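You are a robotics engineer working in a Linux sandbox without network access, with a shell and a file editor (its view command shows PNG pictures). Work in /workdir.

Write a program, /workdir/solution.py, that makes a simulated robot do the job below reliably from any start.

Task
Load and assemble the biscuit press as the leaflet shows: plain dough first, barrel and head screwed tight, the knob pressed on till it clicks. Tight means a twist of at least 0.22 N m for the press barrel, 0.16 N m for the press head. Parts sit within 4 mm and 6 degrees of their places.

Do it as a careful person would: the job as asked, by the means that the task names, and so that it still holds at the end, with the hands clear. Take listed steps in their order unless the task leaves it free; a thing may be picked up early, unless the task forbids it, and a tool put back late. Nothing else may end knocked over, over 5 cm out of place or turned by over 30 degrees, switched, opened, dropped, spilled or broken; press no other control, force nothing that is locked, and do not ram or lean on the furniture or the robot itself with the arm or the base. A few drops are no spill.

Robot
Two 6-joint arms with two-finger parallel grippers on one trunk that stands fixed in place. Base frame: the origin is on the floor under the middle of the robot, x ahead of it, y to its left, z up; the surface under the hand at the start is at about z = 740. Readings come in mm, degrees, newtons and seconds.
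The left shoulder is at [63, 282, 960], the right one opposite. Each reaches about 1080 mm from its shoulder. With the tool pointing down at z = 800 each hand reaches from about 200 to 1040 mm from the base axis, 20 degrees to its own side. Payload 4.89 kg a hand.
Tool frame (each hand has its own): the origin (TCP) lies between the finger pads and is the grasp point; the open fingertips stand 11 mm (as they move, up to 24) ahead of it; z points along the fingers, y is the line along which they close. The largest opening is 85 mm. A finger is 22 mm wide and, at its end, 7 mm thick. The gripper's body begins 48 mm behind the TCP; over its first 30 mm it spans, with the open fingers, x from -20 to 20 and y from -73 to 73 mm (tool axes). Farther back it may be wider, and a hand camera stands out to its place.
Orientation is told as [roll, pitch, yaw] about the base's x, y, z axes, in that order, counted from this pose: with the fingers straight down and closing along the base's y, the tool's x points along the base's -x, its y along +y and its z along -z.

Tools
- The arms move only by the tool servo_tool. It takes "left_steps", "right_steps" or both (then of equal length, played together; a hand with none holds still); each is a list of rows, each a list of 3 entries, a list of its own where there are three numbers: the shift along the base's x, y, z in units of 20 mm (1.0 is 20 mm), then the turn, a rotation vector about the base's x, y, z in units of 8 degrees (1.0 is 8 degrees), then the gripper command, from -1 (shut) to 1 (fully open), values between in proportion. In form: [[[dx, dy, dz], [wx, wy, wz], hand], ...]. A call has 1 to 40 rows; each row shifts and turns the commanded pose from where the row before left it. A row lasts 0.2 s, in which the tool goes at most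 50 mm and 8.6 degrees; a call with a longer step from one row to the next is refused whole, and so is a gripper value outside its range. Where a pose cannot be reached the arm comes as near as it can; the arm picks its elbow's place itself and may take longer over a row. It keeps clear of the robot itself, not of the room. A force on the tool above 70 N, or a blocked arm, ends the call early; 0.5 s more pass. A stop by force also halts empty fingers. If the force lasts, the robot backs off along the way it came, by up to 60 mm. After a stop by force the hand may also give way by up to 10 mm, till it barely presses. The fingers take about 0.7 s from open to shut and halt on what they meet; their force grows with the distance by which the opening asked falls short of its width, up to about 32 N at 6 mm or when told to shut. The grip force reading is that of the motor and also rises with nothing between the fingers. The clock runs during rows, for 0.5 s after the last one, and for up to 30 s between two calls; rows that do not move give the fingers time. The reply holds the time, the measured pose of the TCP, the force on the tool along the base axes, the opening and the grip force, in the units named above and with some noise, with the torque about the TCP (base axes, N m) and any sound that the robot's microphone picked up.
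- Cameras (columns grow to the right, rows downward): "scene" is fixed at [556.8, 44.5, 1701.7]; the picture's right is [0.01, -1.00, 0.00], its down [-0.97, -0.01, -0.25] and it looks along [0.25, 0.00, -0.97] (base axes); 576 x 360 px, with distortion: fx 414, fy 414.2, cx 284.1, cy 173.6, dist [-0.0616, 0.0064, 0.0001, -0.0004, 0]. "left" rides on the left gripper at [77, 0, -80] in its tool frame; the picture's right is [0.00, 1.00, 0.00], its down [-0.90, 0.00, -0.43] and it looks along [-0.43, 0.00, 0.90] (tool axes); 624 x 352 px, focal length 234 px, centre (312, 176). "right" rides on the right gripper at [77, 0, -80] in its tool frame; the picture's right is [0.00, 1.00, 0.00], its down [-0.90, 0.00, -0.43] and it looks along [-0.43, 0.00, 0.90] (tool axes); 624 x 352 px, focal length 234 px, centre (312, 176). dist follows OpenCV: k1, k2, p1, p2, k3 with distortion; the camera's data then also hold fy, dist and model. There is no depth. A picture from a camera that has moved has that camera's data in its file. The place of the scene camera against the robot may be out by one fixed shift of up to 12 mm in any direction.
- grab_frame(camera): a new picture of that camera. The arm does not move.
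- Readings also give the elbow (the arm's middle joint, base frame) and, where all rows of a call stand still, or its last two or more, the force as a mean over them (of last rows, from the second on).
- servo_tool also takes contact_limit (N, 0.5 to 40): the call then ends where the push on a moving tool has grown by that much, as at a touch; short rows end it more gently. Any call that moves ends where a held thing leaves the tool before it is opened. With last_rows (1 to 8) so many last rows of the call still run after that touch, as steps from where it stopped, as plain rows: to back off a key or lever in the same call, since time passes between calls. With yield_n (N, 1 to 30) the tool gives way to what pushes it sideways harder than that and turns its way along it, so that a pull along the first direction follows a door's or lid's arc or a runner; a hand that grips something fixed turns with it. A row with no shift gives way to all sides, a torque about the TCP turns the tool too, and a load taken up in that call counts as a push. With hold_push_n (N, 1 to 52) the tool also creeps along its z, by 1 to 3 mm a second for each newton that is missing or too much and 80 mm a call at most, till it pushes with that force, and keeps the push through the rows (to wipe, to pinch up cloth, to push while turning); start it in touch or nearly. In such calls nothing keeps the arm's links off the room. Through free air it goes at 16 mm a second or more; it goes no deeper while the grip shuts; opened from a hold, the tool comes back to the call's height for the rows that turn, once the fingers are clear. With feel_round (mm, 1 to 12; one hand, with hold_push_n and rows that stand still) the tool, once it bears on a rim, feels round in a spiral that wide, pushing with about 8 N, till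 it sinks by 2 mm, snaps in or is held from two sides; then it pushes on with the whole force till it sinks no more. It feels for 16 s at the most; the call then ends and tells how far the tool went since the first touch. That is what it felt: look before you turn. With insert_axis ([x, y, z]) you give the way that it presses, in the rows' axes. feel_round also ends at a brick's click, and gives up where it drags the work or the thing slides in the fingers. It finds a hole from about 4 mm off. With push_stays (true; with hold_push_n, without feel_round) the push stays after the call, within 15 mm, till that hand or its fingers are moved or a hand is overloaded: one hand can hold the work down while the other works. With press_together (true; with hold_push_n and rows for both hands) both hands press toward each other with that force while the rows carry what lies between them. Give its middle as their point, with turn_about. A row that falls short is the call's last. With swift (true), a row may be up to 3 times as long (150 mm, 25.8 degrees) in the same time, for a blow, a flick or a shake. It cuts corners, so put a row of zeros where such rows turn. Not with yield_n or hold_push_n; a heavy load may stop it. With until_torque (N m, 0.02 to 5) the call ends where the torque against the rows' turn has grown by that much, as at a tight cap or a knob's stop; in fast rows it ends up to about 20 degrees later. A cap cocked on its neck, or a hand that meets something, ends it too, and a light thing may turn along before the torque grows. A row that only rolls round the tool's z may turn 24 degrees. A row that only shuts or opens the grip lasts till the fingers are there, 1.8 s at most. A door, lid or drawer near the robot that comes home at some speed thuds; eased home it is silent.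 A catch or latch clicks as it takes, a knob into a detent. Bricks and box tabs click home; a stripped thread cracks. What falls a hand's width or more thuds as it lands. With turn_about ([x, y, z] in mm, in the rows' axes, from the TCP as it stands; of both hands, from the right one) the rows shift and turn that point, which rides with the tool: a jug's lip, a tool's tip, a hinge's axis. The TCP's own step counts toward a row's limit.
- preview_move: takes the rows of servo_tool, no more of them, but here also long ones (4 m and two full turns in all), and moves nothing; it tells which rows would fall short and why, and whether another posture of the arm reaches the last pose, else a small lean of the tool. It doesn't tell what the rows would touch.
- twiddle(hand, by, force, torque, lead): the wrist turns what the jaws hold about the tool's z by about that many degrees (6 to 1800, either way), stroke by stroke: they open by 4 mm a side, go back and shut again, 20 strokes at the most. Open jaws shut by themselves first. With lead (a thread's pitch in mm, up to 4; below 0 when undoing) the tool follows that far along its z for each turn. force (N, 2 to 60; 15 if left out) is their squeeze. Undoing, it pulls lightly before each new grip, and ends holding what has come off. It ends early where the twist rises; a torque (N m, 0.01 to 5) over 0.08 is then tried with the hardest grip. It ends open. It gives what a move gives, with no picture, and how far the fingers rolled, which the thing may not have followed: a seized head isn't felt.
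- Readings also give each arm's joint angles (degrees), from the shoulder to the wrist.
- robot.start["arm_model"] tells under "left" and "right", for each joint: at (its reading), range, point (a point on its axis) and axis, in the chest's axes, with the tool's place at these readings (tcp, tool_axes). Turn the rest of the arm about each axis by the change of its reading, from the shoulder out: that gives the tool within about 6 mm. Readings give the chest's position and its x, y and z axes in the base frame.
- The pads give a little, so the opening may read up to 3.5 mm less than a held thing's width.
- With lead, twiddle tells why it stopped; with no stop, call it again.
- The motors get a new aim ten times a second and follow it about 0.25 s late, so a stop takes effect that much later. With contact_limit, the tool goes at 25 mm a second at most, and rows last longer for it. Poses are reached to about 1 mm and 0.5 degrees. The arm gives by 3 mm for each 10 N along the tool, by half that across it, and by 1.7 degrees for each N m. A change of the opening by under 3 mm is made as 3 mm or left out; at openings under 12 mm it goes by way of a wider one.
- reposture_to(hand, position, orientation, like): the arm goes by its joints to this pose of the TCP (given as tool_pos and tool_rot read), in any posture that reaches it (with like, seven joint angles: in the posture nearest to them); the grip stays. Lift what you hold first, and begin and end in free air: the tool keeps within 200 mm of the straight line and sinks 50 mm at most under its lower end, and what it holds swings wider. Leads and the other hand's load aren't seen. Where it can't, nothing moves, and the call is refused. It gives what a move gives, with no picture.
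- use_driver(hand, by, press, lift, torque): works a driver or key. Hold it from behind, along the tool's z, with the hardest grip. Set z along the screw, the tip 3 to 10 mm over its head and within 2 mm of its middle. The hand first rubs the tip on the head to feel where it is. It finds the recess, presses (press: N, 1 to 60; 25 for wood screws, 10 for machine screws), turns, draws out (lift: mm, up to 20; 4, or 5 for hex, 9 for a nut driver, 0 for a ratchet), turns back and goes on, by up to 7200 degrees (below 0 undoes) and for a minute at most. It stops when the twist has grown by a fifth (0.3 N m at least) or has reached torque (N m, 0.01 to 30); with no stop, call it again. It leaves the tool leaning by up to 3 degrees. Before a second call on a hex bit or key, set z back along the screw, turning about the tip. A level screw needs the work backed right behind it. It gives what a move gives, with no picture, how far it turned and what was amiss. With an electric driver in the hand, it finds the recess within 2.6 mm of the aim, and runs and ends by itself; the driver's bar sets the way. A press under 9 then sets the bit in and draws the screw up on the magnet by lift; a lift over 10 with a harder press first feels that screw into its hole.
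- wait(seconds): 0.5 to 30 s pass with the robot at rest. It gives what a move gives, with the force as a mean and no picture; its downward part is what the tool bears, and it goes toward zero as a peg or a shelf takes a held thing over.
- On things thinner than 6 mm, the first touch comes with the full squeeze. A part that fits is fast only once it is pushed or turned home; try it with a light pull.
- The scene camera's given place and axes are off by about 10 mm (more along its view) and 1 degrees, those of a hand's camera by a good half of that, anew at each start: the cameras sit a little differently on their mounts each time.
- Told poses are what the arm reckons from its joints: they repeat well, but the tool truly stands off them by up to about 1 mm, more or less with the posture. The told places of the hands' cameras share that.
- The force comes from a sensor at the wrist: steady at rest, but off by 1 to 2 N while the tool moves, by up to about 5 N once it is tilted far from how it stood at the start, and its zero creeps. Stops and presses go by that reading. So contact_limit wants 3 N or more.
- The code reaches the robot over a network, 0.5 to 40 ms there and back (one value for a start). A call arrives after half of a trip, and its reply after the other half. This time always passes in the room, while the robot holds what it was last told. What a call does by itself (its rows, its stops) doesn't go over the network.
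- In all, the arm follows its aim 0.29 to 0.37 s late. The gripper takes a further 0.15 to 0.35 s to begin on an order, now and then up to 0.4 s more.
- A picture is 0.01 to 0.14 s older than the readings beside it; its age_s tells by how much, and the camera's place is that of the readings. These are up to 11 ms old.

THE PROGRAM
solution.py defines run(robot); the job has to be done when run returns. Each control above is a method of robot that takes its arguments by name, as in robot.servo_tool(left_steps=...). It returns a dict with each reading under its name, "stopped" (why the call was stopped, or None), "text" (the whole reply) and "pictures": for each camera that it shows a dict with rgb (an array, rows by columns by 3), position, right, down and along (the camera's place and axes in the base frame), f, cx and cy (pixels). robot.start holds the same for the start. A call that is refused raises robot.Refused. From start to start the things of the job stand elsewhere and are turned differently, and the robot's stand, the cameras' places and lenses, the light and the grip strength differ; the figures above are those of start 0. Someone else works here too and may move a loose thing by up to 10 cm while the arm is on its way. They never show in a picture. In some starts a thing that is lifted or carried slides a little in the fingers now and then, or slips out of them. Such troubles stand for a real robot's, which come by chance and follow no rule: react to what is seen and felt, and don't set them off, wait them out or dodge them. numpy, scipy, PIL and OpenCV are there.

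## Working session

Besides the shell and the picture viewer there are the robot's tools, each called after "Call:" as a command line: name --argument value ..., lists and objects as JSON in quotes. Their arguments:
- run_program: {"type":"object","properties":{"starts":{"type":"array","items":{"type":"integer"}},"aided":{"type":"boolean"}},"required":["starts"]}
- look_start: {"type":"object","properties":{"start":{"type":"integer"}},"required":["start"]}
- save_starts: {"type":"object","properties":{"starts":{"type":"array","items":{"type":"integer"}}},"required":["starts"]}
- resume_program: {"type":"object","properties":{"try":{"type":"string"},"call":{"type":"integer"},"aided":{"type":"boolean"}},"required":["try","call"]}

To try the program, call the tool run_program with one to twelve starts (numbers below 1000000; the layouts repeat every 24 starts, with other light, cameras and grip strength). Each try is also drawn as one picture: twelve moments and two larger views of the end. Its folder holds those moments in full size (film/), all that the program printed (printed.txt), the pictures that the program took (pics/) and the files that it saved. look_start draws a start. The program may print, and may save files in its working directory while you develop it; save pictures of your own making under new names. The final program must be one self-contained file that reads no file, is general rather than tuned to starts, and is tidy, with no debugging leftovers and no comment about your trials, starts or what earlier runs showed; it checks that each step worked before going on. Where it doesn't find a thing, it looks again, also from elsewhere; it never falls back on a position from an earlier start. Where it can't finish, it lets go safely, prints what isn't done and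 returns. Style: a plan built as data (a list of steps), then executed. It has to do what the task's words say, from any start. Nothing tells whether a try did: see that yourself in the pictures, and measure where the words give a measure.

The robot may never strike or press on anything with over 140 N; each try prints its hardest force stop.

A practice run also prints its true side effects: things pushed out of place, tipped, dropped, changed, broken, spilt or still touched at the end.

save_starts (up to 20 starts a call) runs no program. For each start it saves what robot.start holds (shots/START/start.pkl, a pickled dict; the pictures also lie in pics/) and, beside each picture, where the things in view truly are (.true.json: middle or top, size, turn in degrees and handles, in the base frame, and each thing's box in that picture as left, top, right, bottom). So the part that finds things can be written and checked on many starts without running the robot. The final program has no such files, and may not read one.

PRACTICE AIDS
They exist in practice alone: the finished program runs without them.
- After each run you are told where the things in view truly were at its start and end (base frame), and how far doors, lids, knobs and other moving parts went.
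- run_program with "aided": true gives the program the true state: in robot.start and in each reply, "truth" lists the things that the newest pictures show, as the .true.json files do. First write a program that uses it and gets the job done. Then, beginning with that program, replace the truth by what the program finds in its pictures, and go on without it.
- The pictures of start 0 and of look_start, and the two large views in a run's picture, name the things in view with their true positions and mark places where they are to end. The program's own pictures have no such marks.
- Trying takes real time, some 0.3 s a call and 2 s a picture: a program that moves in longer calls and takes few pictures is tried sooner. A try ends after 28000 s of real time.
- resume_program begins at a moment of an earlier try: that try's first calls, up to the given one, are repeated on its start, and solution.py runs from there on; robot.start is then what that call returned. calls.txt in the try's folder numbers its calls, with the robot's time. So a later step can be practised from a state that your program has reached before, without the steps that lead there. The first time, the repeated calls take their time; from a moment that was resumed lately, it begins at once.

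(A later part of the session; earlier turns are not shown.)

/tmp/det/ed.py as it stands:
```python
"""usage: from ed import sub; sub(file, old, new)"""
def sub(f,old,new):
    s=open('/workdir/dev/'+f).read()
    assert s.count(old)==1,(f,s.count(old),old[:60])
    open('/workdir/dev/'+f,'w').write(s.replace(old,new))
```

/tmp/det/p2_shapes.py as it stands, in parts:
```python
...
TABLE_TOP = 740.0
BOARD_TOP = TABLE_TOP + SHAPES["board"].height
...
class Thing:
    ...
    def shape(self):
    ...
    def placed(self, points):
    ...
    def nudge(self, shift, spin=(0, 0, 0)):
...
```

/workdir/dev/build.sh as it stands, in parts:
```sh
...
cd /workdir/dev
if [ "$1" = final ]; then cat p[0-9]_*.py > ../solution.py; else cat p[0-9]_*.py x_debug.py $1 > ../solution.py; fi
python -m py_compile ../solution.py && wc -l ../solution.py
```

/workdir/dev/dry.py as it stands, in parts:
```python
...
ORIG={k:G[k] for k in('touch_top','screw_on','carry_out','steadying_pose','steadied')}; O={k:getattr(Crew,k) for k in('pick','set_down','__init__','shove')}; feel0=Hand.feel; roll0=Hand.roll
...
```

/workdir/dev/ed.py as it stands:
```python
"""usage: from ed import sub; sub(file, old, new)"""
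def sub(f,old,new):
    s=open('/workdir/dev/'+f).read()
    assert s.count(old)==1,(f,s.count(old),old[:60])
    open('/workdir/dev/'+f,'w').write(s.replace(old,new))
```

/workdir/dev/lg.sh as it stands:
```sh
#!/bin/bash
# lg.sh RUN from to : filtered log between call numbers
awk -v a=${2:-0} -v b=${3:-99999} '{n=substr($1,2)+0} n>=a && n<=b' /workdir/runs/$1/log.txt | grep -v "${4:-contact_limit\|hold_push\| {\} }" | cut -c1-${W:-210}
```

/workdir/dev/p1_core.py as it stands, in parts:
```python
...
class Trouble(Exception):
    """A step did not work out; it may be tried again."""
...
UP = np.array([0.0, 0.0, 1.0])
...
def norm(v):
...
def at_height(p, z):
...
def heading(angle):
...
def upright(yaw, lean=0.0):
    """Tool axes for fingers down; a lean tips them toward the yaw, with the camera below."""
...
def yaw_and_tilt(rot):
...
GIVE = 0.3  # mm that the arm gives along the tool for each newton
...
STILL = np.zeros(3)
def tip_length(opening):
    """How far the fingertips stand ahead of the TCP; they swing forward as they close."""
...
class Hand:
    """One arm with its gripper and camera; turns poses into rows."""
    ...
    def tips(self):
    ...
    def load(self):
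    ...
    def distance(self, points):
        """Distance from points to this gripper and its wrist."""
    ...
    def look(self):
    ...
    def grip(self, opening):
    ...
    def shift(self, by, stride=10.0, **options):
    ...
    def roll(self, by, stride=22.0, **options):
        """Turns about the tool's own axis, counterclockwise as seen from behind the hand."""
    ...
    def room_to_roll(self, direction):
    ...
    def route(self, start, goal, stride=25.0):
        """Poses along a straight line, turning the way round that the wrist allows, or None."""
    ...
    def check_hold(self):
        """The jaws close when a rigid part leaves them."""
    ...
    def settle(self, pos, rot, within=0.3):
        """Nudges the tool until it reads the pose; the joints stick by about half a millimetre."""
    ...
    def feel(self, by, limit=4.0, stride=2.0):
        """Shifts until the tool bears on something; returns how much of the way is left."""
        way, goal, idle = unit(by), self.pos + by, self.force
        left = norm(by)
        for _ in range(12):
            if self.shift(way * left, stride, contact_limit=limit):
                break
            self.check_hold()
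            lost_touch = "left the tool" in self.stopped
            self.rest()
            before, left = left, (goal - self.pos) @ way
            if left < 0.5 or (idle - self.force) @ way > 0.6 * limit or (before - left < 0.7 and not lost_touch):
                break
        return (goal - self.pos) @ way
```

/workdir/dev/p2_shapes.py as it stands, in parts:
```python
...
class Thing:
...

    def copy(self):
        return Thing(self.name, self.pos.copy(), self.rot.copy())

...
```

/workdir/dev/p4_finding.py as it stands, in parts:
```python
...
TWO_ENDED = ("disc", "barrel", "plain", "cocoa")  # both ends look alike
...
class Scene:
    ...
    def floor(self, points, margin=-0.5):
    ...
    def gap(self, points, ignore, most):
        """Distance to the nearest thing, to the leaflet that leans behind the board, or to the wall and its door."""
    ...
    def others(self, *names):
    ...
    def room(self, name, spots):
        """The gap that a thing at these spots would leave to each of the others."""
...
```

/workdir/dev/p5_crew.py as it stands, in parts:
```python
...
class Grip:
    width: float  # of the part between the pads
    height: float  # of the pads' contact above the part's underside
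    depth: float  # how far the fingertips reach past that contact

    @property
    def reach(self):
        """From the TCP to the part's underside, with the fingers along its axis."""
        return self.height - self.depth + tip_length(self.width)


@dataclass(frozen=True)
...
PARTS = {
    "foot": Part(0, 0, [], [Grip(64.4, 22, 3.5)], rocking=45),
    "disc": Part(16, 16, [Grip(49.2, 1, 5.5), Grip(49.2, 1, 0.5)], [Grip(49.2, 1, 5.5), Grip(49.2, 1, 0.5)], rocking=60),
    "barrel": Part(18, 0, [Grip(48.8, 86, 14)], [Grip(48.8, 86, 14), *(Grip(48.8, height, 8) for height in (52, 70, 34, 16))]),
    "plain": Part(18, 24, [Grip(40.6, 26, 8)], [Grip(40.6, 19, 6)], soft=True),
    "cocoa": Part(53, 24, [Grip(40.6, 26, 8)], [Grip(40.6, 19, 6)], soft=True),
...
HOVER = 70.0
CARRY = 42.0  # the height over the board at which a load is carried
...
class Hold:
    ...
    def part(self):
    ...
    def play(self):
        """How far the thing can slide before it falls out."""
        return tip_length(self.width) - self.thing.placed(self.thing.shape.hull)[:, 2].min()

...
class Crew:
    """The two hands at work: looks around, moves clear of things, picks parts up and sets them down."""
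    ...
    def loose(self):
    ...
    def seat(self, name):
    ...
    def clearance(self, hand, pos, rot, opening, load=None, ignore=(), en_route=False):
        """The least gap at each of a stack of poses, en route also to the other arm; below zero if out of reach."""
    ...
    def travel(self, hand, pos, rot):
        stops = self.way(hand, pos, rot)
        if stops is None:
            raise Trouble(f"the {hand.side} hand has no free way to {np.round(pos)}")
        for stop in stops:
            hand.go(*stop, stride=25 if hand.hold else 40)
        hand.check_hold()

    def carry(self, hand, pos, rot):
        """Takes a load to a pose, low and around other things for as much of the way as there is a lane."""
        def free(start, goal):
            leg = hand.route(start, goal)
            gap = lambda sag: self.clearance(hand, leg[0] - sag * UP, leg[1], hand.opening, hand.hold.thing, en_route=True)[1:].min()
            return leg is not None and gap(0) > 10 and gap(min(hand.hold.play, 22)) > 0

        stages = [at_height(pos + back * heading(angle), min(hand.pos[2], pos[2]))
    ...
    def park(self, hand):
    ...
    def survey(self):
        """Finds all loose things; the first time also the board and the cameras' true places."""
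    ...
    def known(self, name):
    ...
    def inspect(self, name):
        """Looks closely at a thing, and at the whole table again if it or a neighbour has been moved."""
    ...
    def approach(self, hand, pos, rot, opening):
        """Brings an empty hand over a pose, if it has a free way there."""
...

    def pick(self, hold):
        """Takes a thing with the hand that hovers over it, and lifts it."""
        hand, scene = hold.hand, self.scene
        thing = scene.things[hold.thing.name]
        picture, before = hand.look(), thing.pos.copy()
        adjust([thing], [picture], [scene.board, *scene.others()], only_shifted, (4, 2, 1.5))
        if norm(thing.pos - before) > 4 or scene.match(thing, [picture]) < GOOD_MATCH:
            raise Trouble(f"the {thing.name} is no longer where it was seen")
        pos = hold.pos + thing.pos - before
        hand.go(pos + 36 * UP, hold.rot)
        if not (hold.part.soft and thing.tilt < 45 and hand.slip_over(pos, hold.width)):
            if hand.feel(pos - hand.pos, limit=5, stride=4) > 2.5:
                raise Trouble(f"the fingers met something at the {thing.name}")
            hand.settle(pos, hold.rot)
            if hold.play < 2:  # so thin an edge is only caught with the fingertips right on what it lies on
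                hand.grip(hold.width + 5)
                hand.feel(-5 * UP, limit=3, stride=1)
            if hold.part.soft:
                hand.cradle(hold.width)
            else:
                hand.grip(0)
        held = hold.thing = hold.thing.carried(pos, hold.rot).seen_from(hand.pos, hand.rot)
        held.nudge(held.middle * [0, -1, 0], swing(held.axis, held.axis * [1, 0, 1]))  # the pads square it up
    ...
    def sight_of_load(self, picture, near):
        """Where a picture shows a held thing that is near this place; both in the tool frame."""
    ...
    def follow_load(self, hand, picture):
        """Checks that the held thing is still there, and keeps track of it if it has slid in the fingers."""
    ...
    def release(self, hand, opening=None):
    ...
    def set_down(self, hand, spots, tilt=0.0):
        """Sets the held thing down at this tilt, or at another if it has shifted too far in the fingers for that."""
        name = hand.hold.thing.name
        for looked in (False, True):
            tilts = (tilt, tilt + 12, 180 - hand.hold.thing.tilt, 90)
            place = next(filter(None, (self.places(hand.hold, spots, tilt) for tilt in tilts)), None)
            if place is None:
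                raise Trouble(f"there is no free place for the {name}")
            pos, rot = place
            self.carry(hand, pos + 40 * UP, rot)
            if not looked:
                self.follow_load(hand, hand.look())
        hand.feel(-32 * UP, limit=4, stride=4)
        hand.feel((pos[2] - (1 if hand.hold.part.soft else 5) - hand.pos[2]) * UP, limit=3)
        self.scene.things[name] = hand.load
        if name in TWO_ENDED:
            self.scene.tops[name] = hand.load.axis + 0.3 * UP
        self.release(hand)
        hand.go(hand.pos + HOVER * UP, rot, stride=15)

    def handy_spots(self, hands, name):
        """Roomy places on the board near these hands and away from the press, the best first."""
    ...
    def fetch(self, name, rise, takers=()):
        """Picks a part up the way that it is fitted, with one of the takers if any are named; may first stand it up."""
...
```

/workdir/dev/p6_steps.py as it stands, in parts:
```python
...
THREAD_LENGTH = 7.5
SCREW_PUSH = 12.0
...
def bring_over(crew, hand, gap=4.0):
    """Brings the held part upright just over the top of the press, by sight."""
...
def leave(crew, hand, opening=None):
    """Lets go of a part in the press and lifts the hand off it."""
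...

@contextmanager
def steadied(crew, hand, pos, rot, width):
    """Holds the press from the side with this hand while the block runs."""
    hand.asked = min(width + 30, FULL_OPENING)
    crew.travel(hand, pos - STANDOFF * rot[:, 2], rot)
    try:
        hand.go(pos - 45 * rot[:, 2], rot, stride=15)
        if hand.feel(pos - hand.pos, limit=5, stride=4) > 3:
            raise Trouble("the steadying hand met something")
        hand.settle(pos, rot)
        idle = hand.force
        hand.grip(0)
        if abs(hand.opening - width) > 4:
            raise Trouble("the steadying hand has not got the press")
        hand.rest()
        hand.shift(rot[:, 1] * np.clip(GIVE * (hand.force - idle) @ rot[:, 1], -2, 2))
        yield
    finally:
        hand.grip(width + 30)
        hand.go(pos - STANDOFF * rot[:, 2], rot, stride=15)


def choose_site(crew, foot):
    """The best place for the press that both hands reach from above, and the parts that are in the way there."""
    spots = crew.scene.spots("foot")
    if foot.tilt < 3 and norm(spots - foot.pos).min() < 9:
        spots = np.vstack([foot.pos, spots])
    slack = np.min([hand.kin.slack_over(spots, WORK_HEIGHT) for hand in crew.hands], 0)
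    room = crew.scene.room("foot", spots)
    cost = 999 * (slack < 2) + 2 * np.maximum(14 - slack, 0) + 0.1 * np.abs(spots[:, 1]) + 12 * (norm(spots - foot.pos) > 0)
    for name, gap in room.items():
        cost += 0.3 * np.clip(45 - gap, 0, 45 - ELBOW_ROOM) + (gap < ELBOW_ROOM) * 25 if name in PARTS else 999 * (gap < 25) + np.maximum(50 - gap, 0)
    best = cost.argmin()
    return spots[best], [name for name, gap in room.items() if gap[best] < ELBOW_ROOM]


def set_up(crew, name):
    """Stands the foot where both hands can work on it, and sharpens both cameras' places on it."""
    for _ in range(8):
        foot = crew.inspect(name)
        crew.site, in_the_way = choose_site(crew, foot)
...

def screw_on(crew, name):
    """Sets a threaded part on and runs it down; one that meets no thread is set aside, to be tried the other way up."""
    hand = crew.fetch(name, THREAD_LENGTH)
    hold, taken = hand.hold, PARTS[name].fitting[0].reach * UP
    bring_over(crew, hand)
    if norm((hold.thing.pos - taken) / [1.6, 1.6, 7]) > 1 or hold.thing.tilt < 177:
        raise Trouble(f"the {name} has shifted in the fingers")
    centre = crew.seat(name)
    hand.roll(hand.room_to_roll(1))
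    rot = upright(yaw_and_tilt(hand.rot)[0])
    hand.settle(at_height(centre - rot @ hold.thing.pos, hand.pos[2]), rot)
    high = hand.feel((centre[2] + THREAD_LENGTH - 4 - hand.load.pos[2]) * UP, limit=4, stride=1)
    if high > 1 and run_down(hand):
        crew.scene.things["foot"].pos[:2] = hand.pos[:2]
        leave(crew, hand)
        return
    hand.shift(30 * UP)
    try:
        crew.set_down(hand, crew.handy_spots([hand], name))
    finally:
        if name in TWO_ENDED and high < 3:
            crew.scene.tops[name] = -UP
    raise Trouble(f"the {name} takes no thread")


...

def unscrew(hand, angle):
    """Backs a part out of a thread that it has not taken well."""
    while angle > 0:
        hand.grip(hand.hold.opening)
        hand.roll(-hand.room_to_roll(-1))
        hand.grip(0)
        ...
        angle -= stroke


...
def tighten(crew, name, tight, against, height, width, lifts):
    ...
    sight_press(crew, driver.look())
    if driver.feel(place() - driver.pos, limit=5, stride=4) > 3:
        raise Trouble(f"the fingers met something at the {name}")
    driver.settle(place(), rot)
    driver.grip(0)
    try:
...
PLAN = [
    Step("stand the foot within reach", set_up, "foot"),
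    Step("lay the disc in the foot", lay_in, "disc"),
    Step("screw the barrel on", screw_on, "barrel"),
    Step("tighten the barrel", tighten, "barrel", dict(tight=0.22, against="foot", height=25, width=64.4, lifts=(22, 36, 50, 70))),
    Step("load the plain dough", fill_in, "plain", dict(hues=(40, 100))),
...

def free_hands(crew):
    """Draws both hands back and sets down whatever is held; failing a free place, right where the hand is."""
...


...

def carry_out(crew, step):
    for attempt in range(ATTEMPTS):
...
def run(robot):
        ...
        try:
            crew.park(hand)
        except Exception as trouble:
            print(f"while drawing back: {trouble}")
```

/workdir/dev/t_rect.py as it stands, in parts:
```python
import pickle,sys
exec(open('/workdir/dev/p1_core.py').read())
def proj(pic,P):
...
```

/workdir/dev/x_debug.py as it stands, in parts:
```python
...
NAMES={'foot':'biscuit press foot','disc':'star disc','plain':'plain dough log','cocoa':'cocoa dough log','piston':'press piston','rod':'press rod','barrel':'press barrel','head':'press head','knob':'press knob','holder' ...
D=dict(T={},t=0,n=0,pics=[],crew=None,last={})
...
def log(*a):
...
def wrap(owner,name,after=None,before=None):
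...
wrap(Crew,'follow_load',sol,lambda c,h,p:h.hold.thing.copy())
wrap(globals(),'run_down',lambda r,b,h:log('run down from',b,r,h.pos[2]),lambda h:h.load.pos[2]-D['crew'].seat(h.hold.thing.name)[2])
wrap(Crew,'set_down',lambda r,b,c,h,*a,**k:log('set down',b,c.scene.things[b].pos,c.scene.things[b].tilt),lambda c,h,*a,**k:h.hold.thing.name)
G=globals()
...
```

```bash
cd /workdir/dev && python - <<'E'
from ed import sub
# a shared way of feeling down to a grasp point
sub('p1_core.py','''        return (goal - self.pos) @ way
''','''        return (goal - self.pos) @ way

    def reach_for(self, name, pos, rot):
        """Feels its way to where it is to grip a thing."""
        if self.feel(pos - self.pos, limit=5, stride=4) > 2.5:
            raise Trouble(f"the fingers met something at the {name}")
        self.settle(pos, rot)
''')
sub('p5_crew.py','''    def pick(self, hold):
        """Takes a thing with the hand that hovers over it, and lifts it."""
''','''    def grasp(self, hold):
        """Takes a thing with the hand that hovers over it."""
''')
sub('p5_crew.py','''            if hand.feel(pos - hand.pos, limit=5, stride=4) > 2.5:
                raise Trouble(f"the fingers met something at the {thing.name}")
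            hand.settle(pos, hold.rot)
''','''            hand.reach_for(thing.name, pos, hold.rot)
''')
sub('p5_crew.py','''        hand.check_hold()
        hold.sight = held.copy() if hold.part.slender else self.sight_of_load(hand.look(), held)
        lowest = thing.placed(thing.shape.hull)[:, 2].min()
        hand.go(hand.pos + max(BOARD_TOP + CARRY - lowest, 20) * UP, hold.rot, stride=10)
        self.follow_load(hand, hand.look())
''','''        hand.check_hold()
        hold.sight = held.copy() if hold.part.slender else self.sight_of_load(hand.look(), held)

    def pick(self, hold):
        hand = hold.hand
        self.grasp(hold)
        hand.go(hand.pos + max(BOARD_TOP + CARRY - hand.load.lowest, 20) * UP, hold.rot, stride=10)
        self.follow_load(hand, hand.look())
''')
sub('p2_shapes.py','''    def copy(self):
''','''    @property
    def lowest(self):
        return self.placed(self.shape.hull)[:, 2].min()

    def copy(self):
''')
sub('p5_crew.py','tip_length(self.width) - self.thing.placed(self.thing.shape.hull)[:, 2].min()','tip_length(self.width) - self.thing.lowest')
sub('p5_crew.py','''            self.carry(hand, pos + 40 * UP, rot)
            if not looked:
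                self.follow_load(hand, hand.look())
        hand.feel(-32 * UP, limit=4, stride=4)
''','''            self.carry(hand, at_height(pos, max(pos[2] + 40, hand.pos[2] - 25)), rot)
            if not looked:
                self.follow_load(hand, hand.look())
        hand.feel((pos[2] + 8 - hand.pos[2]) * UP, limit=4, stride=4)
''')
sub('p6_steps.py','''        if hand.feel(pos - hand.pos, limit=5, stride=4) > 3:
            raise Trouble("the steadying hand met something")
        hand.settle(pos, rot)
''','''        hand.reach_for("press", pos, rot)
''')
sub('p6_steps.py','''    if driver.feel(place() - driver.pos, limit=5, stride=4) > 3:
        raise Trouble(f"the fingers met something at the {name}")
    driver.settle(place(), rot)
''','''    driver.reach_for(name, place(), rot)
''')
s=open('p6_steps.py').read()
a=s.index('def screw_on('); b=s.index('def unscrew(')
s=s[:a]+'''def stands_on_thread(crew, name):
    """Whether a threaded part is square on the press already, where it may have caught the thread."""
    thing = crew.known(name)
    off = thing.pos - crew.seat(name)
    return thing.tilt < 5 and norm(off[:2]) < 4 and off[2] < THREAD_LENGTH + 3


def take_on_thread(crew, name):
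    """Grips a threaded part where it stands on the press; returns the hand."""
    for hold in crew.holds(crew.inspect(name), PARTS[name].fitting, [0]):
        if crew.approach(hold.hand, hold.pos, hold.rot, hold.opening):
            crew.grasp(hold)
            return hold.hand
    raise Trouble(f"no hand gets at the {name} on the press")


def set_on_thread(crew, name):
    """Brings a threaded part and lowers it to where its thread is due; returns the hand."""
    hand = crew.fetch(name, THREAD_LENGTH)
    hold, taken = hand.hold, PARTS[name].fitting[0].reach * UP
    bring_over(crew, hand)
    if norm((hold.thing.pos - taken) / [1.6, 1.6, 7]) > 1 or hold.thing.tilt < 177:
        raise Trouble(f"the {name} has shifted in the fingers")
    centre = crew.seat(name)
    hand.roll(hand.room_to_roll(1))
    rot = upright(yaw_and_tilt(hand.rot)[0])
    hand.settle(at_height(centre - rot @ hold.thing.pos, hand.pos[2]), rot)
    hand.feel((centre[2] + THREAD_LENGTH - 4 - hand.load.pos[2]) * UP, limit=4, stride=1)
    return hand


def screw_on(crew, name):
    """Runs a threaded part down; one that meets no thread is set aside, to be tried the other way up."""
    begun = stands_on_thread(crew, name)
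    hand = take_on_thread(crew, name) if begun else set_on_thread(crew, name)
    high = hand.load.pos[2] - crew.seat(name)[2]
    if (begun or high > THREAD_LENGTH - 3) and run_down(hand, min(high, THREAD_LENGTH) if begun else THREAD_LENGTH):
        crew.scene.things["foot"].pos[:2] = hand.pos[:2]
        leave(crew, hand)
        return
    hand.shift(30 * UP)
    try:
        crew.set_down(hand, crew.handy_spots([hand], name))
    finally:
        if name in TWO_ENDED and high < THREAD_LENGTH - 1:
            crew.scene.tops[name] = -UP
    raise Trouble(f"the {name} takes no thread")


def run_down(hand, length):
    """Turns the held part in strokes until it seats; backs it out again if it has not sunk by that length."""
    sunk = turned = 0.0
    while turned < 5 * 360:
        hand.play([(STILL, STILL)] * 4, hold_push_n=SCREW_PUSH)
        height, stroke = hand.pos[2], min(hand.room_to_roll(-1), 320)
        seated = not hand.roll(-stroke, stride=10, hold_push_n=SCREW_PUSH, until_torque=0.15)
        sunk, turned = sunk + height - hand.pos[2], turned + stroke
        hand.check_hold()
        if not seated:
            hand.shift(GIVE * SCREW_PUSH * UP)
        if seated or (turned > 600 and sunk < 1):
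            break
        hand.grip(hand.hold.opening)
        hand.roll(hand.room_to_roll(1))
        hand.grip(0)
        hand.check_hold()
    taken = sunk >= length - 2.5 and (seated or sunk > 2)
    if not taken:
        unscrew(hand, turned)
    return taken


'''+s[b:]
a=s.index('def free_hands('); b=s.index('def carry_out(')
s=s[:a]+'''@contextmanager
def if_possible():
    try:
        yield
    except Exception as trouble:
        print(f"while drawing back: {trouble}")


def free_hands(crew):
    """Draws both hands back and sets down whatever is held; failing a free place, right where the hand is."""
    for hand in sorted(crew.hands, key=lambda hand: -hand.pos[2]):
        with if_possible():
            hand.go(hand.pos + 25 * UP, hand.rot, stride=8)
        if hand.hold:
            with if_possible():
                crew.set_down(hand, crew.handy_spots([hand], hand.hold.thing.name), tilt=90 * hand.hold.part.slender)
        if hand.hold:
            hand.shift((TABLE_TOP - hand.tips[2]) * UP, stride=2, contact_limit=3)
            crew.release(hand)
            hand.shift(HOVER * UP)
        hand.grip(max(hand.asked, hand.opening + 10))


def bring_back(crew):
    """Takes the half-built press straight back to its site, barely off the board; with no free lane it stays where it is."""
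    scene, foot = crew.scene, crew.inspect("foot")
    press = [thing for thing in scene.others() if norm((thing.pos - foot.pos)[:2]) < 10]
    names, lift = [thing.name for thing in press], (BOARD_TOP + 4 - foot.lowest) * UP
    lane = np.linspace(STILL, (crew.site - foot.pos) * [1, 1, 0], 10)
    handles = [name for name in ("barrel", "head") if name in crew.fitted] or ["foot"]
    holds = [hold for name in handles for hold in crew.holds(crew.known(name), PARTS[name].moving, np.arange(-60, 61, 15))]
    if any(gap.min() < 1 for name, gap in scene.room("foot", foot.pos + lane).items() if name not in names):
        holds = []
    for hold in sorted(holds, key=lambda hold: hold.cost):
        hand, poses = hold.hand, hold.pos + np.vstack([lane + lift, lane[-1] + HOVER * UP])
        if (crew.clearance(hand, poses, np.array([hold.rot] * len(poses)), hold.opening, ignore=names).min() > 3
                and crew.approach(hand, hold.pos, hold.rot, hold.opening)):
            hand.reach_for("press", hold.pos, hold.rot)
            hand.grip(0)
            if abs(hand.opening - hold.width) < 4 and hand.shift(lift, stride=3):
                hand.shift(lane[-1], stride=4, contact_limit=6)
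                hand.feel(-8 * UP)
            hand.grip(hold.opening)
            for thing in press:
                thing.nudge((hand.pos - hold.pos) * [1, 1, 0])
            hand.go(hand.pos + HOVER * UP, hold.rot, stride=15)
            crew.survey()
            return
    crew.site = foot.pos.copy()


def take_stock(crew):
    """Looks over the table, and brings the press back if it has left its site."""
    crew.survey()
    if crew.site is not None and norm(crew.known("foot").pos - crew.site) > 15:
        if crew.fitted:
            bring_back(crew)
        else:
            set_up(crew, "foot")


'''+s[b:]
s=s.replace('''        try:
            crew.park(hand)
        except Exception as trouble:
            print(f"while drawing back: {trouble}")
''','''        with if_possible():
            crew.park(hand)
''')
open('p6_steps.py','w').write(s)
sub('x_debug.py',"wrap(globals(),'run_down',lambda r,b,h:log('run down from',b,r,h.pos[2]),lambda h:h.load","wrap(globals(),'bring_back',lambda r,b,c:log('brought back',b,c.known('foot').pos,c.site),lambda c:c.known('foot').pos.copy())\nwrap(Crew,'grasp',None,lambda c,h:log('grasp',h.thing.name))\nwrap(globals(),'run_down',lambda r,b,h,l:log('run down from',b,r,h.pos[2]),lambda h,l:h.load")
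E
cat > /tmp/e2.py <<'E'
def go(c):
    take_stock(c)
    for s in PLAN[7:]:
        if not carry_out(c,s): break
        print('done',s.words)
E
python res.py 075_start156 668 7 /tmp/e2.py; cat dry.py | head -120
```

```text
2153 ../solution.py
"""dry.py [-v] N ...: kinematic dry run of the planner. N<24 true layout; N>=24 layout N%24 with things shuffled."""
from lib import *
import pickle, traceback, os
from multiprocessing import Pool
cv2.setNumThreads(1)
import lib; G=vars(lib)
if not os.path.exists('layouts.pkl'):
    L={}
    for s in range(96,120):
        d=load(s); st=d['start']
        for p in st['pictures'].values(): p['rgb']=np.zeros((4,4,3),np.uint8)
        L[s%24]=(st,d['truth'])
    pickle.dump(L,open('layouts.pkl','wb'))
LAY=pickle.load(open('layouts.pkl','rb'))
def drop(t,sc):
    pts=t.placed(t.shape.rings).reshape(-1,3); t.nudge(np.array([0,0,(sc.floor(pts)-pts[:,2]).max()]))
def world(n):
    st,T=LAY[n%24]; W=true_things(T); rng=np.random.default_rng(n); board=W.pop('board'); board.pos[2]=740; sc=Scene(board)
    W['holder'].pos[2]=752; W['holder'].rot=turn(T['beech holder']['yaw']*UP)
    for k,nm in NAMES.items():
        o=T[nm]
        if k!='board' and o['tilt']>3 and k!='barrel':
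            t=Thing(k,STILL.copy(),turn((rng.uniform(0,360) if k=='knob' else -90)*UP)@turn([0,o['tilt'],0])); t.nudge(o['centre']-t.middle); drop(t,sc); W[k]=t
    if W['barrel'].tilt>45 and rng.random()<0.5: W['barrel'].flip()
    if n>=24:
        for k in rng.permutation(['foot','barrel','plain','cocoa','piston','head','knob','foot'])[:3]:
            for _ in range(50):
                t=W[k].copy(); t.nudge(heading(rng.uniform(0,360))*rng.uniform(30,100),rng.uniform(0,360)*UP)
                if k not in('foot','head') and n>=120 and rng.random()<0.4:
                    t.nudge(STILL,swing(t.axis,turn(rng.uniform(0,360)*UP)@turn([0,rng.choice(t.shape.rest_tilts),0])@UP))
                drop(t,sc); pts=t.placed(t.shape.hull)
                if (sc.floor(pts)==752).all() and all(o.distance(np.r_[pts,t.placed(t.shape.skin)]).min()>5 for kk,o in W.items() if kk!=k): W[k]=t; break
    if n>=240 and W['barrel'].tilt>45:
        t=W['barrel']; w=unit(np.cross(t.axis,UP))*rng.choice([-1,1])
        for _ in range(60):
            pts=t.placed(np.r_[t.shape.hull,t.shape.skin])+w
            if (sc.floor(pts)!=752).any() or any(o.distance(pts).min()<0.5 for kk,o in W.items() if kk!='barrel'): break
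            t.nudge(w)
    return st,board,W
class Fake:
    Refused=KeyboardInterrupt
    def __init__(s,st): s.start=st; s.calls=0; s.crew=None; s.worst=(99,''); s.slack=99; s.rows=0
    def servo_tool(s,left_steps=None,right_steps=None,**k):
        h=s.crew.hands[left_steps is None]; pos,rot=h.pos.copy(),h.rot.copy(); s.calls+=1; P=[]; R=[]
        for d,w,g in left_steps or right_steps:
            pos=pos+np.array(d)*20; rot=turn(np.array(w)*8)@rot; P.append(pos); R.append(rot); s.rows+=1
            assert norm(np.array(d))<=2.5 and (norm(np.array(w))<=8.6/8 or (norm(np.array(d))==0 and norm(np.cross(w,rot[:,2]))<0.02 and norm(np.array(w))<=3))
        s.slack=min(s.slack,h.kin.slack(np.array(P),np.array(R)).min())
        if s.slack<-8: raise RuntimeError(f'out of reach {h.side} {pos}')
        o=s.crew.other(h); gap=o.distance(hand_points(round(h.opening))@np.array(R).transpose(0,2,1)+np.array(P)[:,None]).min()
        if gap<s.worst[0]: s.worst=(round(gap),s.step)
        w=(g+1)*42.5; sq=0
        tip=pos+rot[:,2]*(tip_length(40)-3)
        if w<h.opening+0.1:
            for t in [*s.crew.scene.others()]+([h.load] if h.hold else []) if s.crew.scene else []:
                ys=np.arange(-44,44,0.2); pts=(tip-np.array([0,3,6,9])[:,None,None]*rot[:,2]+np.array([0,3])[:,None,None,None]*rot[:,2]+ys[:,None]*rot[:,1]); ins=(t.distance(pts)<0).any((0,1))
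                if ins.any() and w<np.ptp(ys[ins])<h.opening+2: 
                    sq=3
                    if not(t.name in PARTS and PARTS[t.name].soft): w=np.ptp(ys[ins])
        if g==-1 and getattr(s,'steady',None) and h is s.helper: w=s.steady
        elif g==-1 and s.step.startswith('tighten') and getattr(h,'was',0)==-1: w=h.opening
        h.was=g
        if h.hold and w<h.hold.width: w,sq=(w if h.hold.part.soft else h.hold.width),3
        e=Rotation.from_matrix(rot@FINGERS_DOWN.T).as_euler('xyz',degrees=True); n=h.side+'_'
        return {n+'tool_pos':pos,n+'tool_rot':e,n+'contact_force':STILL,n+'torque':STILL,n+'gripper_width':w,n+'grasp_force':sq,'text':'heard: snap'}
ORIG={k:G[k] for k in('touch_top','screw_on','carry_out','steadying_pose','steadied')}; O={k:getattr(Crew,k) for k in('pick','set_down','__init__','shove')}; feel0=Hand.feel; roll0=Hand.roll
def one(n):
    st,board,W=world(n); rb=Fake(st); out=[]; t0=time.time(); ev=[]; S=dict(sunk=0,flipped=False)
    def init(c,r): O['__init__'](c,r); rb.crew=c
    Crew.__init__=init; Hand.look=lambda h:None; G['adjust']=lambda *a,**k:None
    Crew.find_the_board=lambda c:setattr(c,'scene',Scene(board)); Scene.calibrate=lambda sc,*a:sc.white.update(a=1)
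    def search(sc,k,p,least):
        t=W[k].copy()
        if t.axis@sc.tops.get(k,STILL)<0: t.flip()
        if k=='barrel': S['flipped']=t.axis@W[k].axis<0
        sc.things[k]=t
    Scene.search=search; Scene.gone=lambda *a:False; Scene.colour_share=lambda *a:1; Scene.match=lambda *a:1; Scene.fit=lambda *a:1; Scene.tinted=lambda *a:True
    Crew.sight_of_load=lambda c,p,near:near; Crew.follow_load=lambda *a:None; G['sight_press']=lambda *a:None; G['twist']=lambda *a:0.4
    def pick(c,h): ev.append(f'{h.thing.name}:{h.hand.side[0]}{h.lean:.0f}'); O['pick'](c,h)
    def set_down(c,h,*a,**k):
        nm=h.hold.thing.name; O['set_down'](c,h,*a,**k); t=c.scene.things[nm].copy()
        if t.tilt<PARTS[nm].rocking+5: t.nudge(STILL,swing(t.axis,UP))
        elif nm=='piston' and t.tilt<150: t.nudge(STILL,unit(swing(UP,t.axis))*(122-t.tilt))
        drop(t,c.scene)
        if nm=='barrel' and S['flipped']: t.flip()
        W[nm]=t; ev.append(f'>({t.middle[0]:.0f},{t.middle[1]:.0f},{t.tilt:.0f})')
    def shove(c,t):
        b=t.pos.copy(); out.append('shove '+t.name); O['shove'](c,t); W[t.name].nudge(t.pos-b); ev.append(f'shove{np.round(t.pos-b)}')
    Crew.shove=shove
    Crew.pick=pick; Crew.set_down=set_down
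    def touch(c,h,nm,*a): ORIG['touch_top'](c,h,nm,*a); return 0
    G['touch_top']=touch
    @contextmanager
    def steady(c,h,p,r,w):
        rb.steady=w; rb.helper=h; ev.append(f'[{h.side[0]} az{azimuth(r[:,2]):.0f} z{p[2]:.0f}]')
        with ORIG['steadied'](c,h,p,r,w): rb.steady=None; yield
    G['steadied']=steady
    def feel(h,by,*a,**k):
        c=rb.crew
        if rb.step.startswith('screw') and k.get('stride')==1 and h.hold and norm((h.load.pos-c.seat('foot'))[:2])<5 and not(h.hold.thing.name=='barrel' and S['flipped']):
            feel0(h,by+4*UP,*a,**k); S['sunk']=0; return 4
        if h.hold and by[2]<0:
            room=(h.load.placed(h.load.shape.hull)[:,2]-752).min(); by=by*min(1,max(room,0.01)/-by[2])
        return feel0(h,by,*a,**k)
    def roll(h,by,*a,**k):
        r=roll0(h,by,*a,**k)
        if k.get('until_torque'):
            d=min(-by/360*2.5,7.6-S['sunk']); h.pos[2]-=d; S['sunk']+=d
            if S['sunk']>7.55: return False
            h.pos[2]-=0
        return r
    Hand.check_hold=lambda h:None; Hand.feel=feel; Hand.roll=roll; G['GIVE']=0
    def carry(c,s): rb.step=s.words; return ORIG['carry_out'](c,s)
    G['carry_out']=carry
    G['print']=lambda x:None if x.startswith('done') or 'tightened' in x else out.append(x)
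    try: run(rb)
    except Exception: out.append(traceback.format_exc()[-500:])
    bad=[o for o in out if 'meets no thread' not in o]
    msgs=[o for o in dict.fromkeys(bad) if not o.startswith('NOT')]
    f=W['foot'].pos
```

Call:
resume_program --try "075_start156" --call 668 --aided true

```text
start 156: the program ran to its end; ended at 1464 s after 295 calls; force stops 0; side effects: none; picture: runs/076_start156/film.png
truly, at the start (base frame, mm): biscuit press foot middle [853.0, 38.0, 765.0], turned -92.0 degrees; star disc middle [901.0, 267.0, 793.0], turned -92.0 degrees; plain dough log middle [970.0, 71.0, 769.0], turned -71.0 degrees; cocoa dough log middle [772.0, -76.0, 769.0], turned -132.0 degrees; press piston middle [729.0, -156.0, 765.0], turned -141.0 degrees; press rod middle [898.0, 197.0, 813.0], turned -92.0 degrees; press barrel middle [817.0, 150.0, 802.0], turned -92.0 degrees; press head middle [727.0, 61.0, 765.0], turned -88.0 degrees; press knob middle [908.0, -244.0, 752.0], turned -98.0 degrees; beech holder middle [900.0, 237.0, 772.0], turned -92.0 degrees; green prep board middle [854.0, 78.0, 746.0], turned -92.0 degrees
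truly, at the end (base frame, mm): biscuit press foot middle [754.0, 31.0, 765.0], turned -25.0 degrees; press piston middle [755.0, 31.0, 853.0], turned -66.0 degrees; press rod middle [754.0, 31.0, 907.0], turned -92.0 degrees; press barrel middle [754.0, 31.0, 820.0], turned 114.0 degrees; press head middle [754.0, 31.0, 874.0], turned 144.0 degrees; press knob middle [754.0, 31.0, 963.0], turned -52.0 degrees; green prep board middle [855.0, 78.0, 746.0], turned -92.0 degrees; beech holder middle [900.0, 237.0, 772.0], turned -92.0 degrees
truly, parts that move: door lever turns from 0 (shut) to 40 (open) degrees: -0 at the start, -0 to -0 on the way, -0 at the end; door turns from 0 (shut) to 100 (open) degrees: 0 at the start, 0 to 0 on the way, 0 at the end
done screw the head on
head tightened with 0.27 N m
done tighten the head
done put the rod in
done press the knob on
```

```bash
cd /workdir && W=170 dev/lg.sh 076_start156 700 860 "search \(holder\|knob\|rod\)" | head -32; cd dev; tail -n +121 dry.py; python - <<'E'
from ed import sub
sub('dry.py',"    def carry(c,s): rb.step=s.words; return ORIG['carry_out'](c,s)\n",
'''    rng=np.random.default_rng(n); when=rng.integers(2,11) if os.environ.get('MOVE') else -1
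    def survey(c):
        if S.get('bb'): W['foot']=c.scene.things['foot'].copy()
        O['survey'](c)
    def bring(c):
        S['bb']=True; b=c.known('foot').pos.copy(); site=c.site.copy(); ORIG['bring_back'](c); S['bb']=False
        if norm(c.known('foot').pos-site)>5: out.append(f'STAYS at {b.round()} step {when}')
    Crew.survey=survey; G['bring_back']=bring
    def carry(c,s):
        rb.step=s.words
        if PLAN.index(s)==when:
            for _ in range(99):
                t=W['foot'].copy(); t.nudge(heading(rng.uniform(0,360))*rng.uniform(30,110)); pts=t.placed(t.shape.hull)
                if (c.scene.floor(pts)==752).all() and all(W[k].distance(np.r_[pts,t.placed(t.shape.skin)]).min()>8 for k in c.loose() if k!='foot'): W['foot']=t; break
            for h in c.hands: c.park(h)
            try: take_stock(c)
            except Trouble as e: out.append(f'stock {e}')
        return ORIG['carry_out'](c,s)
''')
sub('dry.py',"'steadying_pose','steadied')}","'steadying_pose','steadied','bring_back')}")
sub('dry.py',"'__init__','shove')}","'__init__','shove','survey')}")
E
MOVE=1 timeout 560 python dry.py -q 0:48 | cut -c1-250
```

```text
[722 t1086] search foot [10] 2 [865.0, 77.0, 766.0] err [0.0, -0.1, 0.5] tilt 0.0/0 m=0.49 3.8s
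[726 t1100]     l 18 [0.0, -0.43, -69.44] {'contact_limit': 5} [853.8, 74.2, 828.3] F [0.4, -2.7, -3.2] T 0.26 w 65.3 0.1  []
[730 t1111]     l 31 [-111.18, -46.6, 0.0] {'contact_limit': 6} [742.7, 27.2, 832.3] F [0.9, -3.3, -8.8] T 0.34 w 48.9 36.1  []
[731 t1113]     l 4 [0.0, 0.0, -8.0] {'contact_limit': 4.0} [742.2, 27.2, 828.3] F [0.6, -2.6, -6.2] T 0.33 w 48.9 35.9 in row 4 (left hand): the force on the tool change
[733 t1115]     l 3 [0.0, 0.0, -4.1] {'contact_limit': 4.0} [742.4, 27.2, 828.3] F [0.7, -2.9, -5.9] T 0.33 w 48.9 35.4 in row 3 (left hand): the force on the tool change
[736 t1120] survey
[740 t1124]   truth moved biscuit press foot [865.0, 77.0, 765.0] [754.0, 30.0, 765.0] 0
[740 t1124]   truth moved star disc [865.0, 77.0, 769.0] [754.0, 30.0, 769.0] 0
[740 t1124]   truth moved plain dough log [864.0, 77.0, 788.0] [752.0, 31.0, 788.0] 0
[740 t1124]   truth moved cocoa dough log [865.0, 77.0, 823.0] [754.0, 31.0, 823.0] 0
[740 t1124]   truth moved press piston [866.0, 77.0, 853.0] [754.0, 30.0, 853.0] 0
[740 t1124]   truth moved press barrel [865.0, 77.0, 820.0] [754.0, 30.0, 820.0] 0
[740 t1124]   truth moved press head [865.0, 77.0, 877.0] [754.0, 30.0, 877.0] 0
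[776 t1177] brought back [865.15, 76.89, 752.0] [753.82, 30.34, 752.0] [753.85, 30.25, 752.01]
[786 t1202] search head [22] 2 [754.0, 30.0, 877.0] err [-0.4, 0.2, 0.0] tilt 0.0/0 m=0.77 0.7s
[788 t1206] grasp head
[792 t1211]     l 9 [-0.41, 0.79, -35.75] {'contact_limit': 5} [754.2, 30.6, 885.4] F [-1.1, -0.8, -0.1] T 0.01 w 75.9 0.1  []
[798 t1218]     l 4 [0.0, 0.0, 0.0] {'hold_push_n': 12.0} [753.9, 30.6, 886.6] F [-3.2, 0.0, 11.7] T -0.02 w 60.1 36.6  []
[799 t1222]     l 19 [0.0, 0.0, 0.0] {'hold_push_n': 12.0, 'until_torque': 0.15} [753.2, 30.6, 884.9] F [-5.8, 2.0, 12.0] T 0.03 w 60.1 36.9  []
[804 t1232]     l 4 [0.0, 0.0, 0.0] {'hold_push_n': 12.0} [753.4, 30.5, 882.1] F [-4.3, 0.7, 12.4] T -0.03 w 59.5 36.7  []
[805 t1238]     l 32 [0.0, 0.0, 0.0] {'hold_push_n': 12.0, 'until_torque': 0.15} [753.7, 30.5, 878.5] F [-0.5, -0.1, 0.8] T -0.04 w 58.8 34.4 in row 30 (left hand): the t
[805 t1238] run down from 3.03 True 878.5
[807 t1241] == end screw the head on True cpu 1s
[807 t1241] steady right [758.72, 19.73, 833.18] 115 75 [7.0, 67.0, 45.0, 63.0, 24.0, 38.0]
[811 t1246]   press pic 26 l [753.58, 30.65] shift [-0.12, 0.15] err [-0.4, -0.4, 0.5] tilt 0.0/0
[812 t1250]     l 16 [-0.22, 0.05, -60.29] {'contact_limit': 5} [753.9, 30.6, 882.3] F [-1.1, -0.9, 0.0] T 0.01 w 76.4 0.1  []
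[820 t1259] steady right [758.6, 19.88, 833.18] 115 75 [7.0, 67.0, 45.0, 63.0, 24.0, 38.0]
[825 t1271]     r 12 [-18.4, 40.38, -11.62] {'contact_limit': 5} [759.4, 21.1, 833.0] F [1.2, -0.7, -1.0] T 0.13 w 78.8 0.1  []
[831 t1279]     l 3 [0.0, 0.0, 0.0] {} [753.1, 30.6, 883.2] F [-3.3, -2.6, -0.6] T 0.2 w 60.1 36.1  []
[832 t1280]     l 3 [0.0, 0.0, 0.0] {} [753.0, 30.4, 883.1] F [-2.2, -1.3, -0.4] T 0.23 w 60.1 36.7  []
[833 t1282]     l 3 [0.0, 0.0, 0.0] {} [753.2, 30.4, 883.2] F [-5.8, -1.9, 1.0] T 0.24 w 60.1 35.9  []
[834 t1283]     l 3 [0.0, 0.0, 0.0] {} [753.1, 30.5, 883.1] F [-3.0, -3.6, -0.2] T 0.27 w 60.1 37.0  []
    return f"{n} {'FAIL' if any(o.startswith(('NOT','Trace')) or 'Error' in o for o in out) else 'ok'} picks {sum(':' in e for e in ev)} foot {f[0]:.0f},{f[1]:.0f} {time.time()-t0:.0f}s slack {rb.slack:.0f} hands {rb.worst}", msgs, ' '.join(ev)
if __name__=='__main__':
    v='-v' in sys.argv; q='-q' in sys.argv; ns=[]
    for a in sys.argv[1:]:
        if a[0]!='-': ns+=list(range(*map(int,a.split(':')))) if ':' in a else [int(a)]
    for head,msgs,ev in Pool(2).imap(one,ns):
        if not q or msgs: sys.stdout.write(head+(' | '+' | '.join(msgs) if msgs else '')+('\n    '+ev if v else '')+'\n'); sys.stdout.flush()
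8 ok picks 14 foot 752,-67 18s slack -4 hands (14, 'tighten the head') | screw the barrel on: the barrel takes no thread
11 ok picks 14 foot 778,-5 18s slack -3 hands (14, 'tighten the head') | screw the barrel on: the barrel takes no thread
20 ok picks 16 foot 752,-37 21s slack -2 hands (14, 'tighten the head') | screw the barrel on: the barrel takes no thread
24 ok picks 14 foot 711,-3 20s slack 1 hands (14, 'tighten the head') | screw the barrel on: the barrel takes no thread
29 ok picks 13 foot 717,-92 17s slack -3 hands (17, 'tighten the head') | screw the barrel on: the barrel takes no thread
30 ok picks 14 foot 706,29 17s slack 2 hands (14, 'tighten the head') | screw the barrel on: the barrel takes no thread
34 FAIL picks 7 foot 809,-90 68s slack -2 hands (14, 'tighten the head') | STAYS at [809. -90. 752.] step 2 | shove rod | put the rod in: there is no way to take the rod
35 ok picks 14 foot 742,-5 16s slack 4 hands (14, 'tighten the head') | screw the barrel on: the barrel takes no thread
44 ok picks 17 foot 752,-37 20s slack -2 hands (14, 'tighten the head') | screw the barrel on: the barrel takes no thread
```

```bash
cd /workdir/dev && python - <<'E'
from ed import sub
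sub('p6_steps.py','''            crew.survey()
            return
    crew.site = foot.pos.copy()
''','''            crew.survey()
            return
''')
sub('p6_steps.py','''barely off the board; with no free lane it stays where it is."""''','''barely off the board, if it has a free lane."""''')
sub('p6_steps.py','''    if any(gap.min() < 1 for name, gap in scene.room("foot", foot.pos + lane).items() if name not in names):
        holds = []
''','')
sub('p6_steps.py','''    handles = [name''','''    if any(gap.min() < 1 for name, gap in scene.room("foot", foot.pos + lane).items() if name not in names):
        return
    handles = [name''')
E
(MOVE=1 python dry.py -q 34 48:120 > /tmp/dry1.txt 2>&1 &) ; grep -n "== end load the plain" ../runs/075_start160/log.txt
cat > /tmp/e2.py <<'E'
def go(c):
    def go_(h,pos,rot,stride=25.0):
        if h.hold and norm(pos-h.pos)>50:
            path=h.route((h.pos,h.rot),(pos,rot),stride)
            for p,r in list(zip(*path))[2::2]:
                _go(h,p,r,stride); pic=h.look(); o=D['last'].get(NAMES['cocoa']); log('in hand',o and (o['centre']-h.pos)@h.rot,o and o['tilt'],h.opening,h.squeeze,h.pos,round(norm(yaw_and_tilt(h.rot)[1])))
        _go(h,pos,rot,stride)
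    _go=Hand.go; Hand.go=go_
    for s in PLAN[5:6]:
        if not carry_out(c,s): break
        print('done',s.words)
E
python res.py 075_start160 $(grep "== end load the plain" ../runs/075_start160/log.txt | sed 's/^\[\([0-9]*\).*/\1/') 5 /tmp/e2.py
```

```text
82:[386 t567] == end load the plain dough True cpu 2s
2158 ../solution.py
```

Call:
resume_program --try "075_start160" --call 386 --aided true

```text
start 160: the program ran to its end; ended at 1791 s after 789 calls; force stops 0; side effects: none; picture: runs/077_start160/film.png
truly, at the start (base frame, mm): biscuit press foot middle [833.0, 12.0, 765.0], turned 94.0 degrees; star disc middle [832.0, 237.0, 793.0], turned -90.0 degrees; plain dough log middle [681.0, -32.0, 769.0], turned 32.0 degrees; cocoa dough log middle [885.0, -299.0, 759.0], turned -160.0 degrees; press piston middle [757.0, -266.0, 760.0], turned -120.0 degrees; press rod middle [832.0, 167.0, 813.0], turned -90.0 degrees; press barrel middle [752.0, 117.0, 802.0], turned -90.0 degrees; press head middle [915.0, 110.0, 765.0], turned 12.0 degrees; press knob middle [858.0, -199.0, 764.0], turned -145.0 degrees; beech holder middle [832.0, 207.0, 772.0], turned -90.0 degrees; green prep board middle [791.0, 47.0, 746.0], turned -90.0 degrees
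truly, at the end (base frame, mm): biscuit press foot middle [776.0, -5.0, 765.0], turned 80.0 degrees; plain dough log middle [777.0, -4.0, 788.0], turned 22.0 degrees; cocoa dough log middle [905.0, -459.0, 759.0], turned 109.0 degrees; press piston middle [750.0, -266.0, 760.0], turned -114.0 degrees; press rod middle [832.0, 167.0, 813.0], turned -90.0 degrees; press barrel middle [776.0, -5.0, 820.0], turned 36.0 degrees; press head middle [915.0, 110.0, 765.0], turned 12.0 degrees; press knob middle [858.0, -200.0, 764.0], turned -145.0 degrees; green prep board middle [792.0, 47.0, 746.0], turned -90.0 degrees; biscuit press leaflet middle [1093.0, -5.0, 873.0], turned -95.0 degrees; beech holder middle [832.0, 207.0, 772.0], turned -90.0 degrees
truly, parts that move: door lever turns from 0 (shut) to 40 (open) degrees: -0 at the start, -0 to -0 on the way, -0 at the end
load the cocoa dough: the cocoa is not between the fingers
load the cocoa dough: the cocoa is not between the fingers
load the cocoa dough: the cocoa is not between the fingers
load the cocoa dough: the cocoa is not in the press
load the cocoa dough: the cocoa is not in the press
load the cocoa dough: the cocoa is not in the press
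load the cocoa dough: the cocoa is not in the press
load the cocoa dough: the cocoa is not in the press
```

```bash
cd /workdir && W=190 dev/lg.sh 077_start160 0 760 "search \(holder\|knob\|rod\|foot\|head\|piston\)" | head -60
```

```text
[394 t581] search cocoa [0] 2 [885.0, -299.0, 760.0] err [-0.3, 0.0, 0.6] tilt 90.5/93 m=0.87 0.4s
[396 t587] pick cocoa right [884.98, -312.3, 771.24] yaw -89 slant 45 lean 45.0 open 56.6 cost 48.66
[396 t587] grasp cocoa
[400 t592]     r 10 [-0.84, -0.2, -36.56] {'contact_limit': 5} [884.5, -312.4, 770.0] F [-0.3, 0.1, 3.0] T 0.02 w 56.4 0.0  []
[415 t607] cradle 36.7 36.9 1.0
[419 t610]     r 1 [0.0, 0.0, 0.0] {} [885.2, -312.0, 788.9] F [-0.5, 0.2, 2.1] T -0.03 w 36.9 0.7 in row 1 (right hand): the held thing left the tool; the commanded  []
[420 t610] in hand [-1.58, 0.01, 22.54] 115 36.9 0.7 [885.2, -312.0, 788.9] 46
[423 t612] in hand [-16.12, 1.07, 52.43] 93 36.3 0.0 [885.3, -312.2, 807.2] 46
[426 t614] in hand [-28.84, 0.99, 64.89] 93 36.3 0.1 [885.6, -312.2, 825.0] 46
[429 t616] !! TROUBLE <run_path>.Trouble: the cocoa is not between the fingers
[433 t621] survey
[486 t730] search cocoa [18] 2 [886.0, -286.0, 760.0] err [-0.0, 0.1, 0.6] tilt 90.3/93 m=0.80 0.4s
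[488 t736] pick cocoa right [886.53, -299.15, 771.23] yaw -88 slant 45 lean 45.0 open 56.6 cost 48.48
[488 t736] grasp cocoa
[492 t741]     r 9 [-0.06, 0.35, -35.97] {'contact_limit': 5} [886.7, -300.2, 771.7] F [-0.3, 0.0, 3.0] T -0.01 w 56.4 0.1  []
[514 t763] cradle 36.7 36.9 1.4
[517 t765]     r 2 [0.0, 0.0, 18.15] {} [886.4, -299.7, 789.2] F [-0.5, -0.2, 1.5] T -0.01 w 36.9 0.2 in row 2 (right hand): the held thing left the tool; the commanded  []
[520 t766] in hand [-7.23, -5.56, 36.68] 93 36.3 0.3 [886.4, -299.8, 789.9] 45
[523 t768] in hand [-19.98, -5.26, 49.24] 93 36.3 0.0 [886.1, -299.8, 807.8] 45
[526 t771] in hand [-32.09, -5.32, 62.45] 93 36.3 0.1 [886.2, -300.7, 825.7] 45
[529 t772] !! TROUBLE <run_path>.Trouble: the cocoa is not between the fingers
[533 t778] survey
[585 t885] search cocoa [36] 2 [880.0, -279.0, 760.0] err [-0.3, -0.3, 0.5] tilt 90.3/93 m=0.83 2.3s
[587 t894] pick cocoa right [884.0, -288.2, 773.83] yaw 116 slant 30 lean -60.0 open 56.6 cost 63.6
[587 t894] grasp cocoa
[591 t899]     r 9 [-0.01, 0.2, -35.47] {'contact_limit': 5} [884.0, -289.0, 774.8] F [-0.2, -0.7, 2.2] T 0.01 w 56.4 0.0  []
[613 t920] cradle 36.7 36.3 1.0
[618 t923] in hand [-1.62, 0.3, 26.92] 133 36.3 1.2 [883.8, -288.4, 791.4] 30
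[621 t925] in hand [-1.71, 0.57, 26.51] 133 36.3 1.7 [884.1, -288.1, 810.0] 30
[624 t927] in hand [-1.8, 0.52, 26.1] 133 36.3 1.5 [884.0, -288.0, 828.6] 30
[627 t929]   load cocoa pic 43 seen-exp [7.14, -0.03, 0.43] [0.01, -4.57, 0.01] true-exp [-0.26, -0.34, 8.95] 133 col 0.71 sq 1.8
[627 t929] picked w 36.3 in hand [-9.73, -0.03, 25.47] [0.9, 0.0, -0.43]
[630 t932] in hand [-1.28, 0.75, 26.02] 132 36.3 1.3 [868.0, -290.2, 827.6] 31
[633 t934] in hand [-1.36, 0.16, 25.9] 126 36.3 1.8 [852.7, -291.8, 826.4] 32
[636 t936] in hand [-1.68, 0.3, 26.18] 119 36.3 0.9 [838.1, -293.7, 825.2] 33
[639 t938] in hand [-1.46, 0.62, 27.54] 113 36.3 1.6 [821.2, -295.5, 824.9] 35
[642 t940] in hand [-2.75, -0.18, 28.92] 111 36.3 2.0 [805.8, -296.9, 824.2] 37
[643 t941]     r 2 [-15.36, -2.37, -1.2] {} [790.4, -299.8, 823.1] F [0.9, -1.5, 2.7] T -0.06 w 36.0 0.1 in row 2 (right hand): the held thing left the tool; the commanded  []
[644 t942]     r 1 [0.04, 0.53, -0.1] {} [790.3, -299.8, 823.2] F [0.7, -1.7, 2.8] T -0.08 w 36.0 0.0 in row 1 (right hand): the held thing left the tool; the commanded  []
[647 t944]   truth moved press piston [757.0, -266.0, 760.0] [750.0, -266.0, 760.0] 25
[647 t944] in hand [19.0, -197.91, -65.47] 93 36.0 0.0 [790.3, -299.8, 823.2] 40
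[650 t946] in hand [-32.37, -196.2, -78.69] 93 36.0 0.1 [775.4, -300.9, 821.8] 42
[653 t948] in hand [-87.69, -183.07, -91.81] 93 36.0 0.1 [758.7, -303.0, 821.4] 45
[656 t950] in hand [-130.83, -156.64, -109.37] 93 36.0 0.0 [743.5, -304.9, 820.5] 48
[659 t952] in hand [-166.33, -119.97, -127.34] 93 36.0 0.0 [727.8, -306.6, 819.4] 51
[663 t955] in hand [-187.54, -139.14, -145.12] 93 36.0 0.1 [720.8, -263.9, 819.0] 53
[666 t957] in hand [-193.73, -181.92, -152.47] 93 36.0 0.0 [720.8, -221.7, 819.3] 53
[669 t959] in hand [-200.04, -225.26, -163.23] 93 36.0 0.0 [719.9, -177.0, 819.1] 52
[672 t961] !! TROUBLE <run_path>.Trouble: the cocoa is not between the fingers
[676 t966] survey
[719 t1026] search cocoa [58] 10 MISSING 3.8s
[719 t1026] search cocoa [58] 10 MISSING 4.1s
[737 t1076] search cocoa [58] 15 MISSING 6.4s
```

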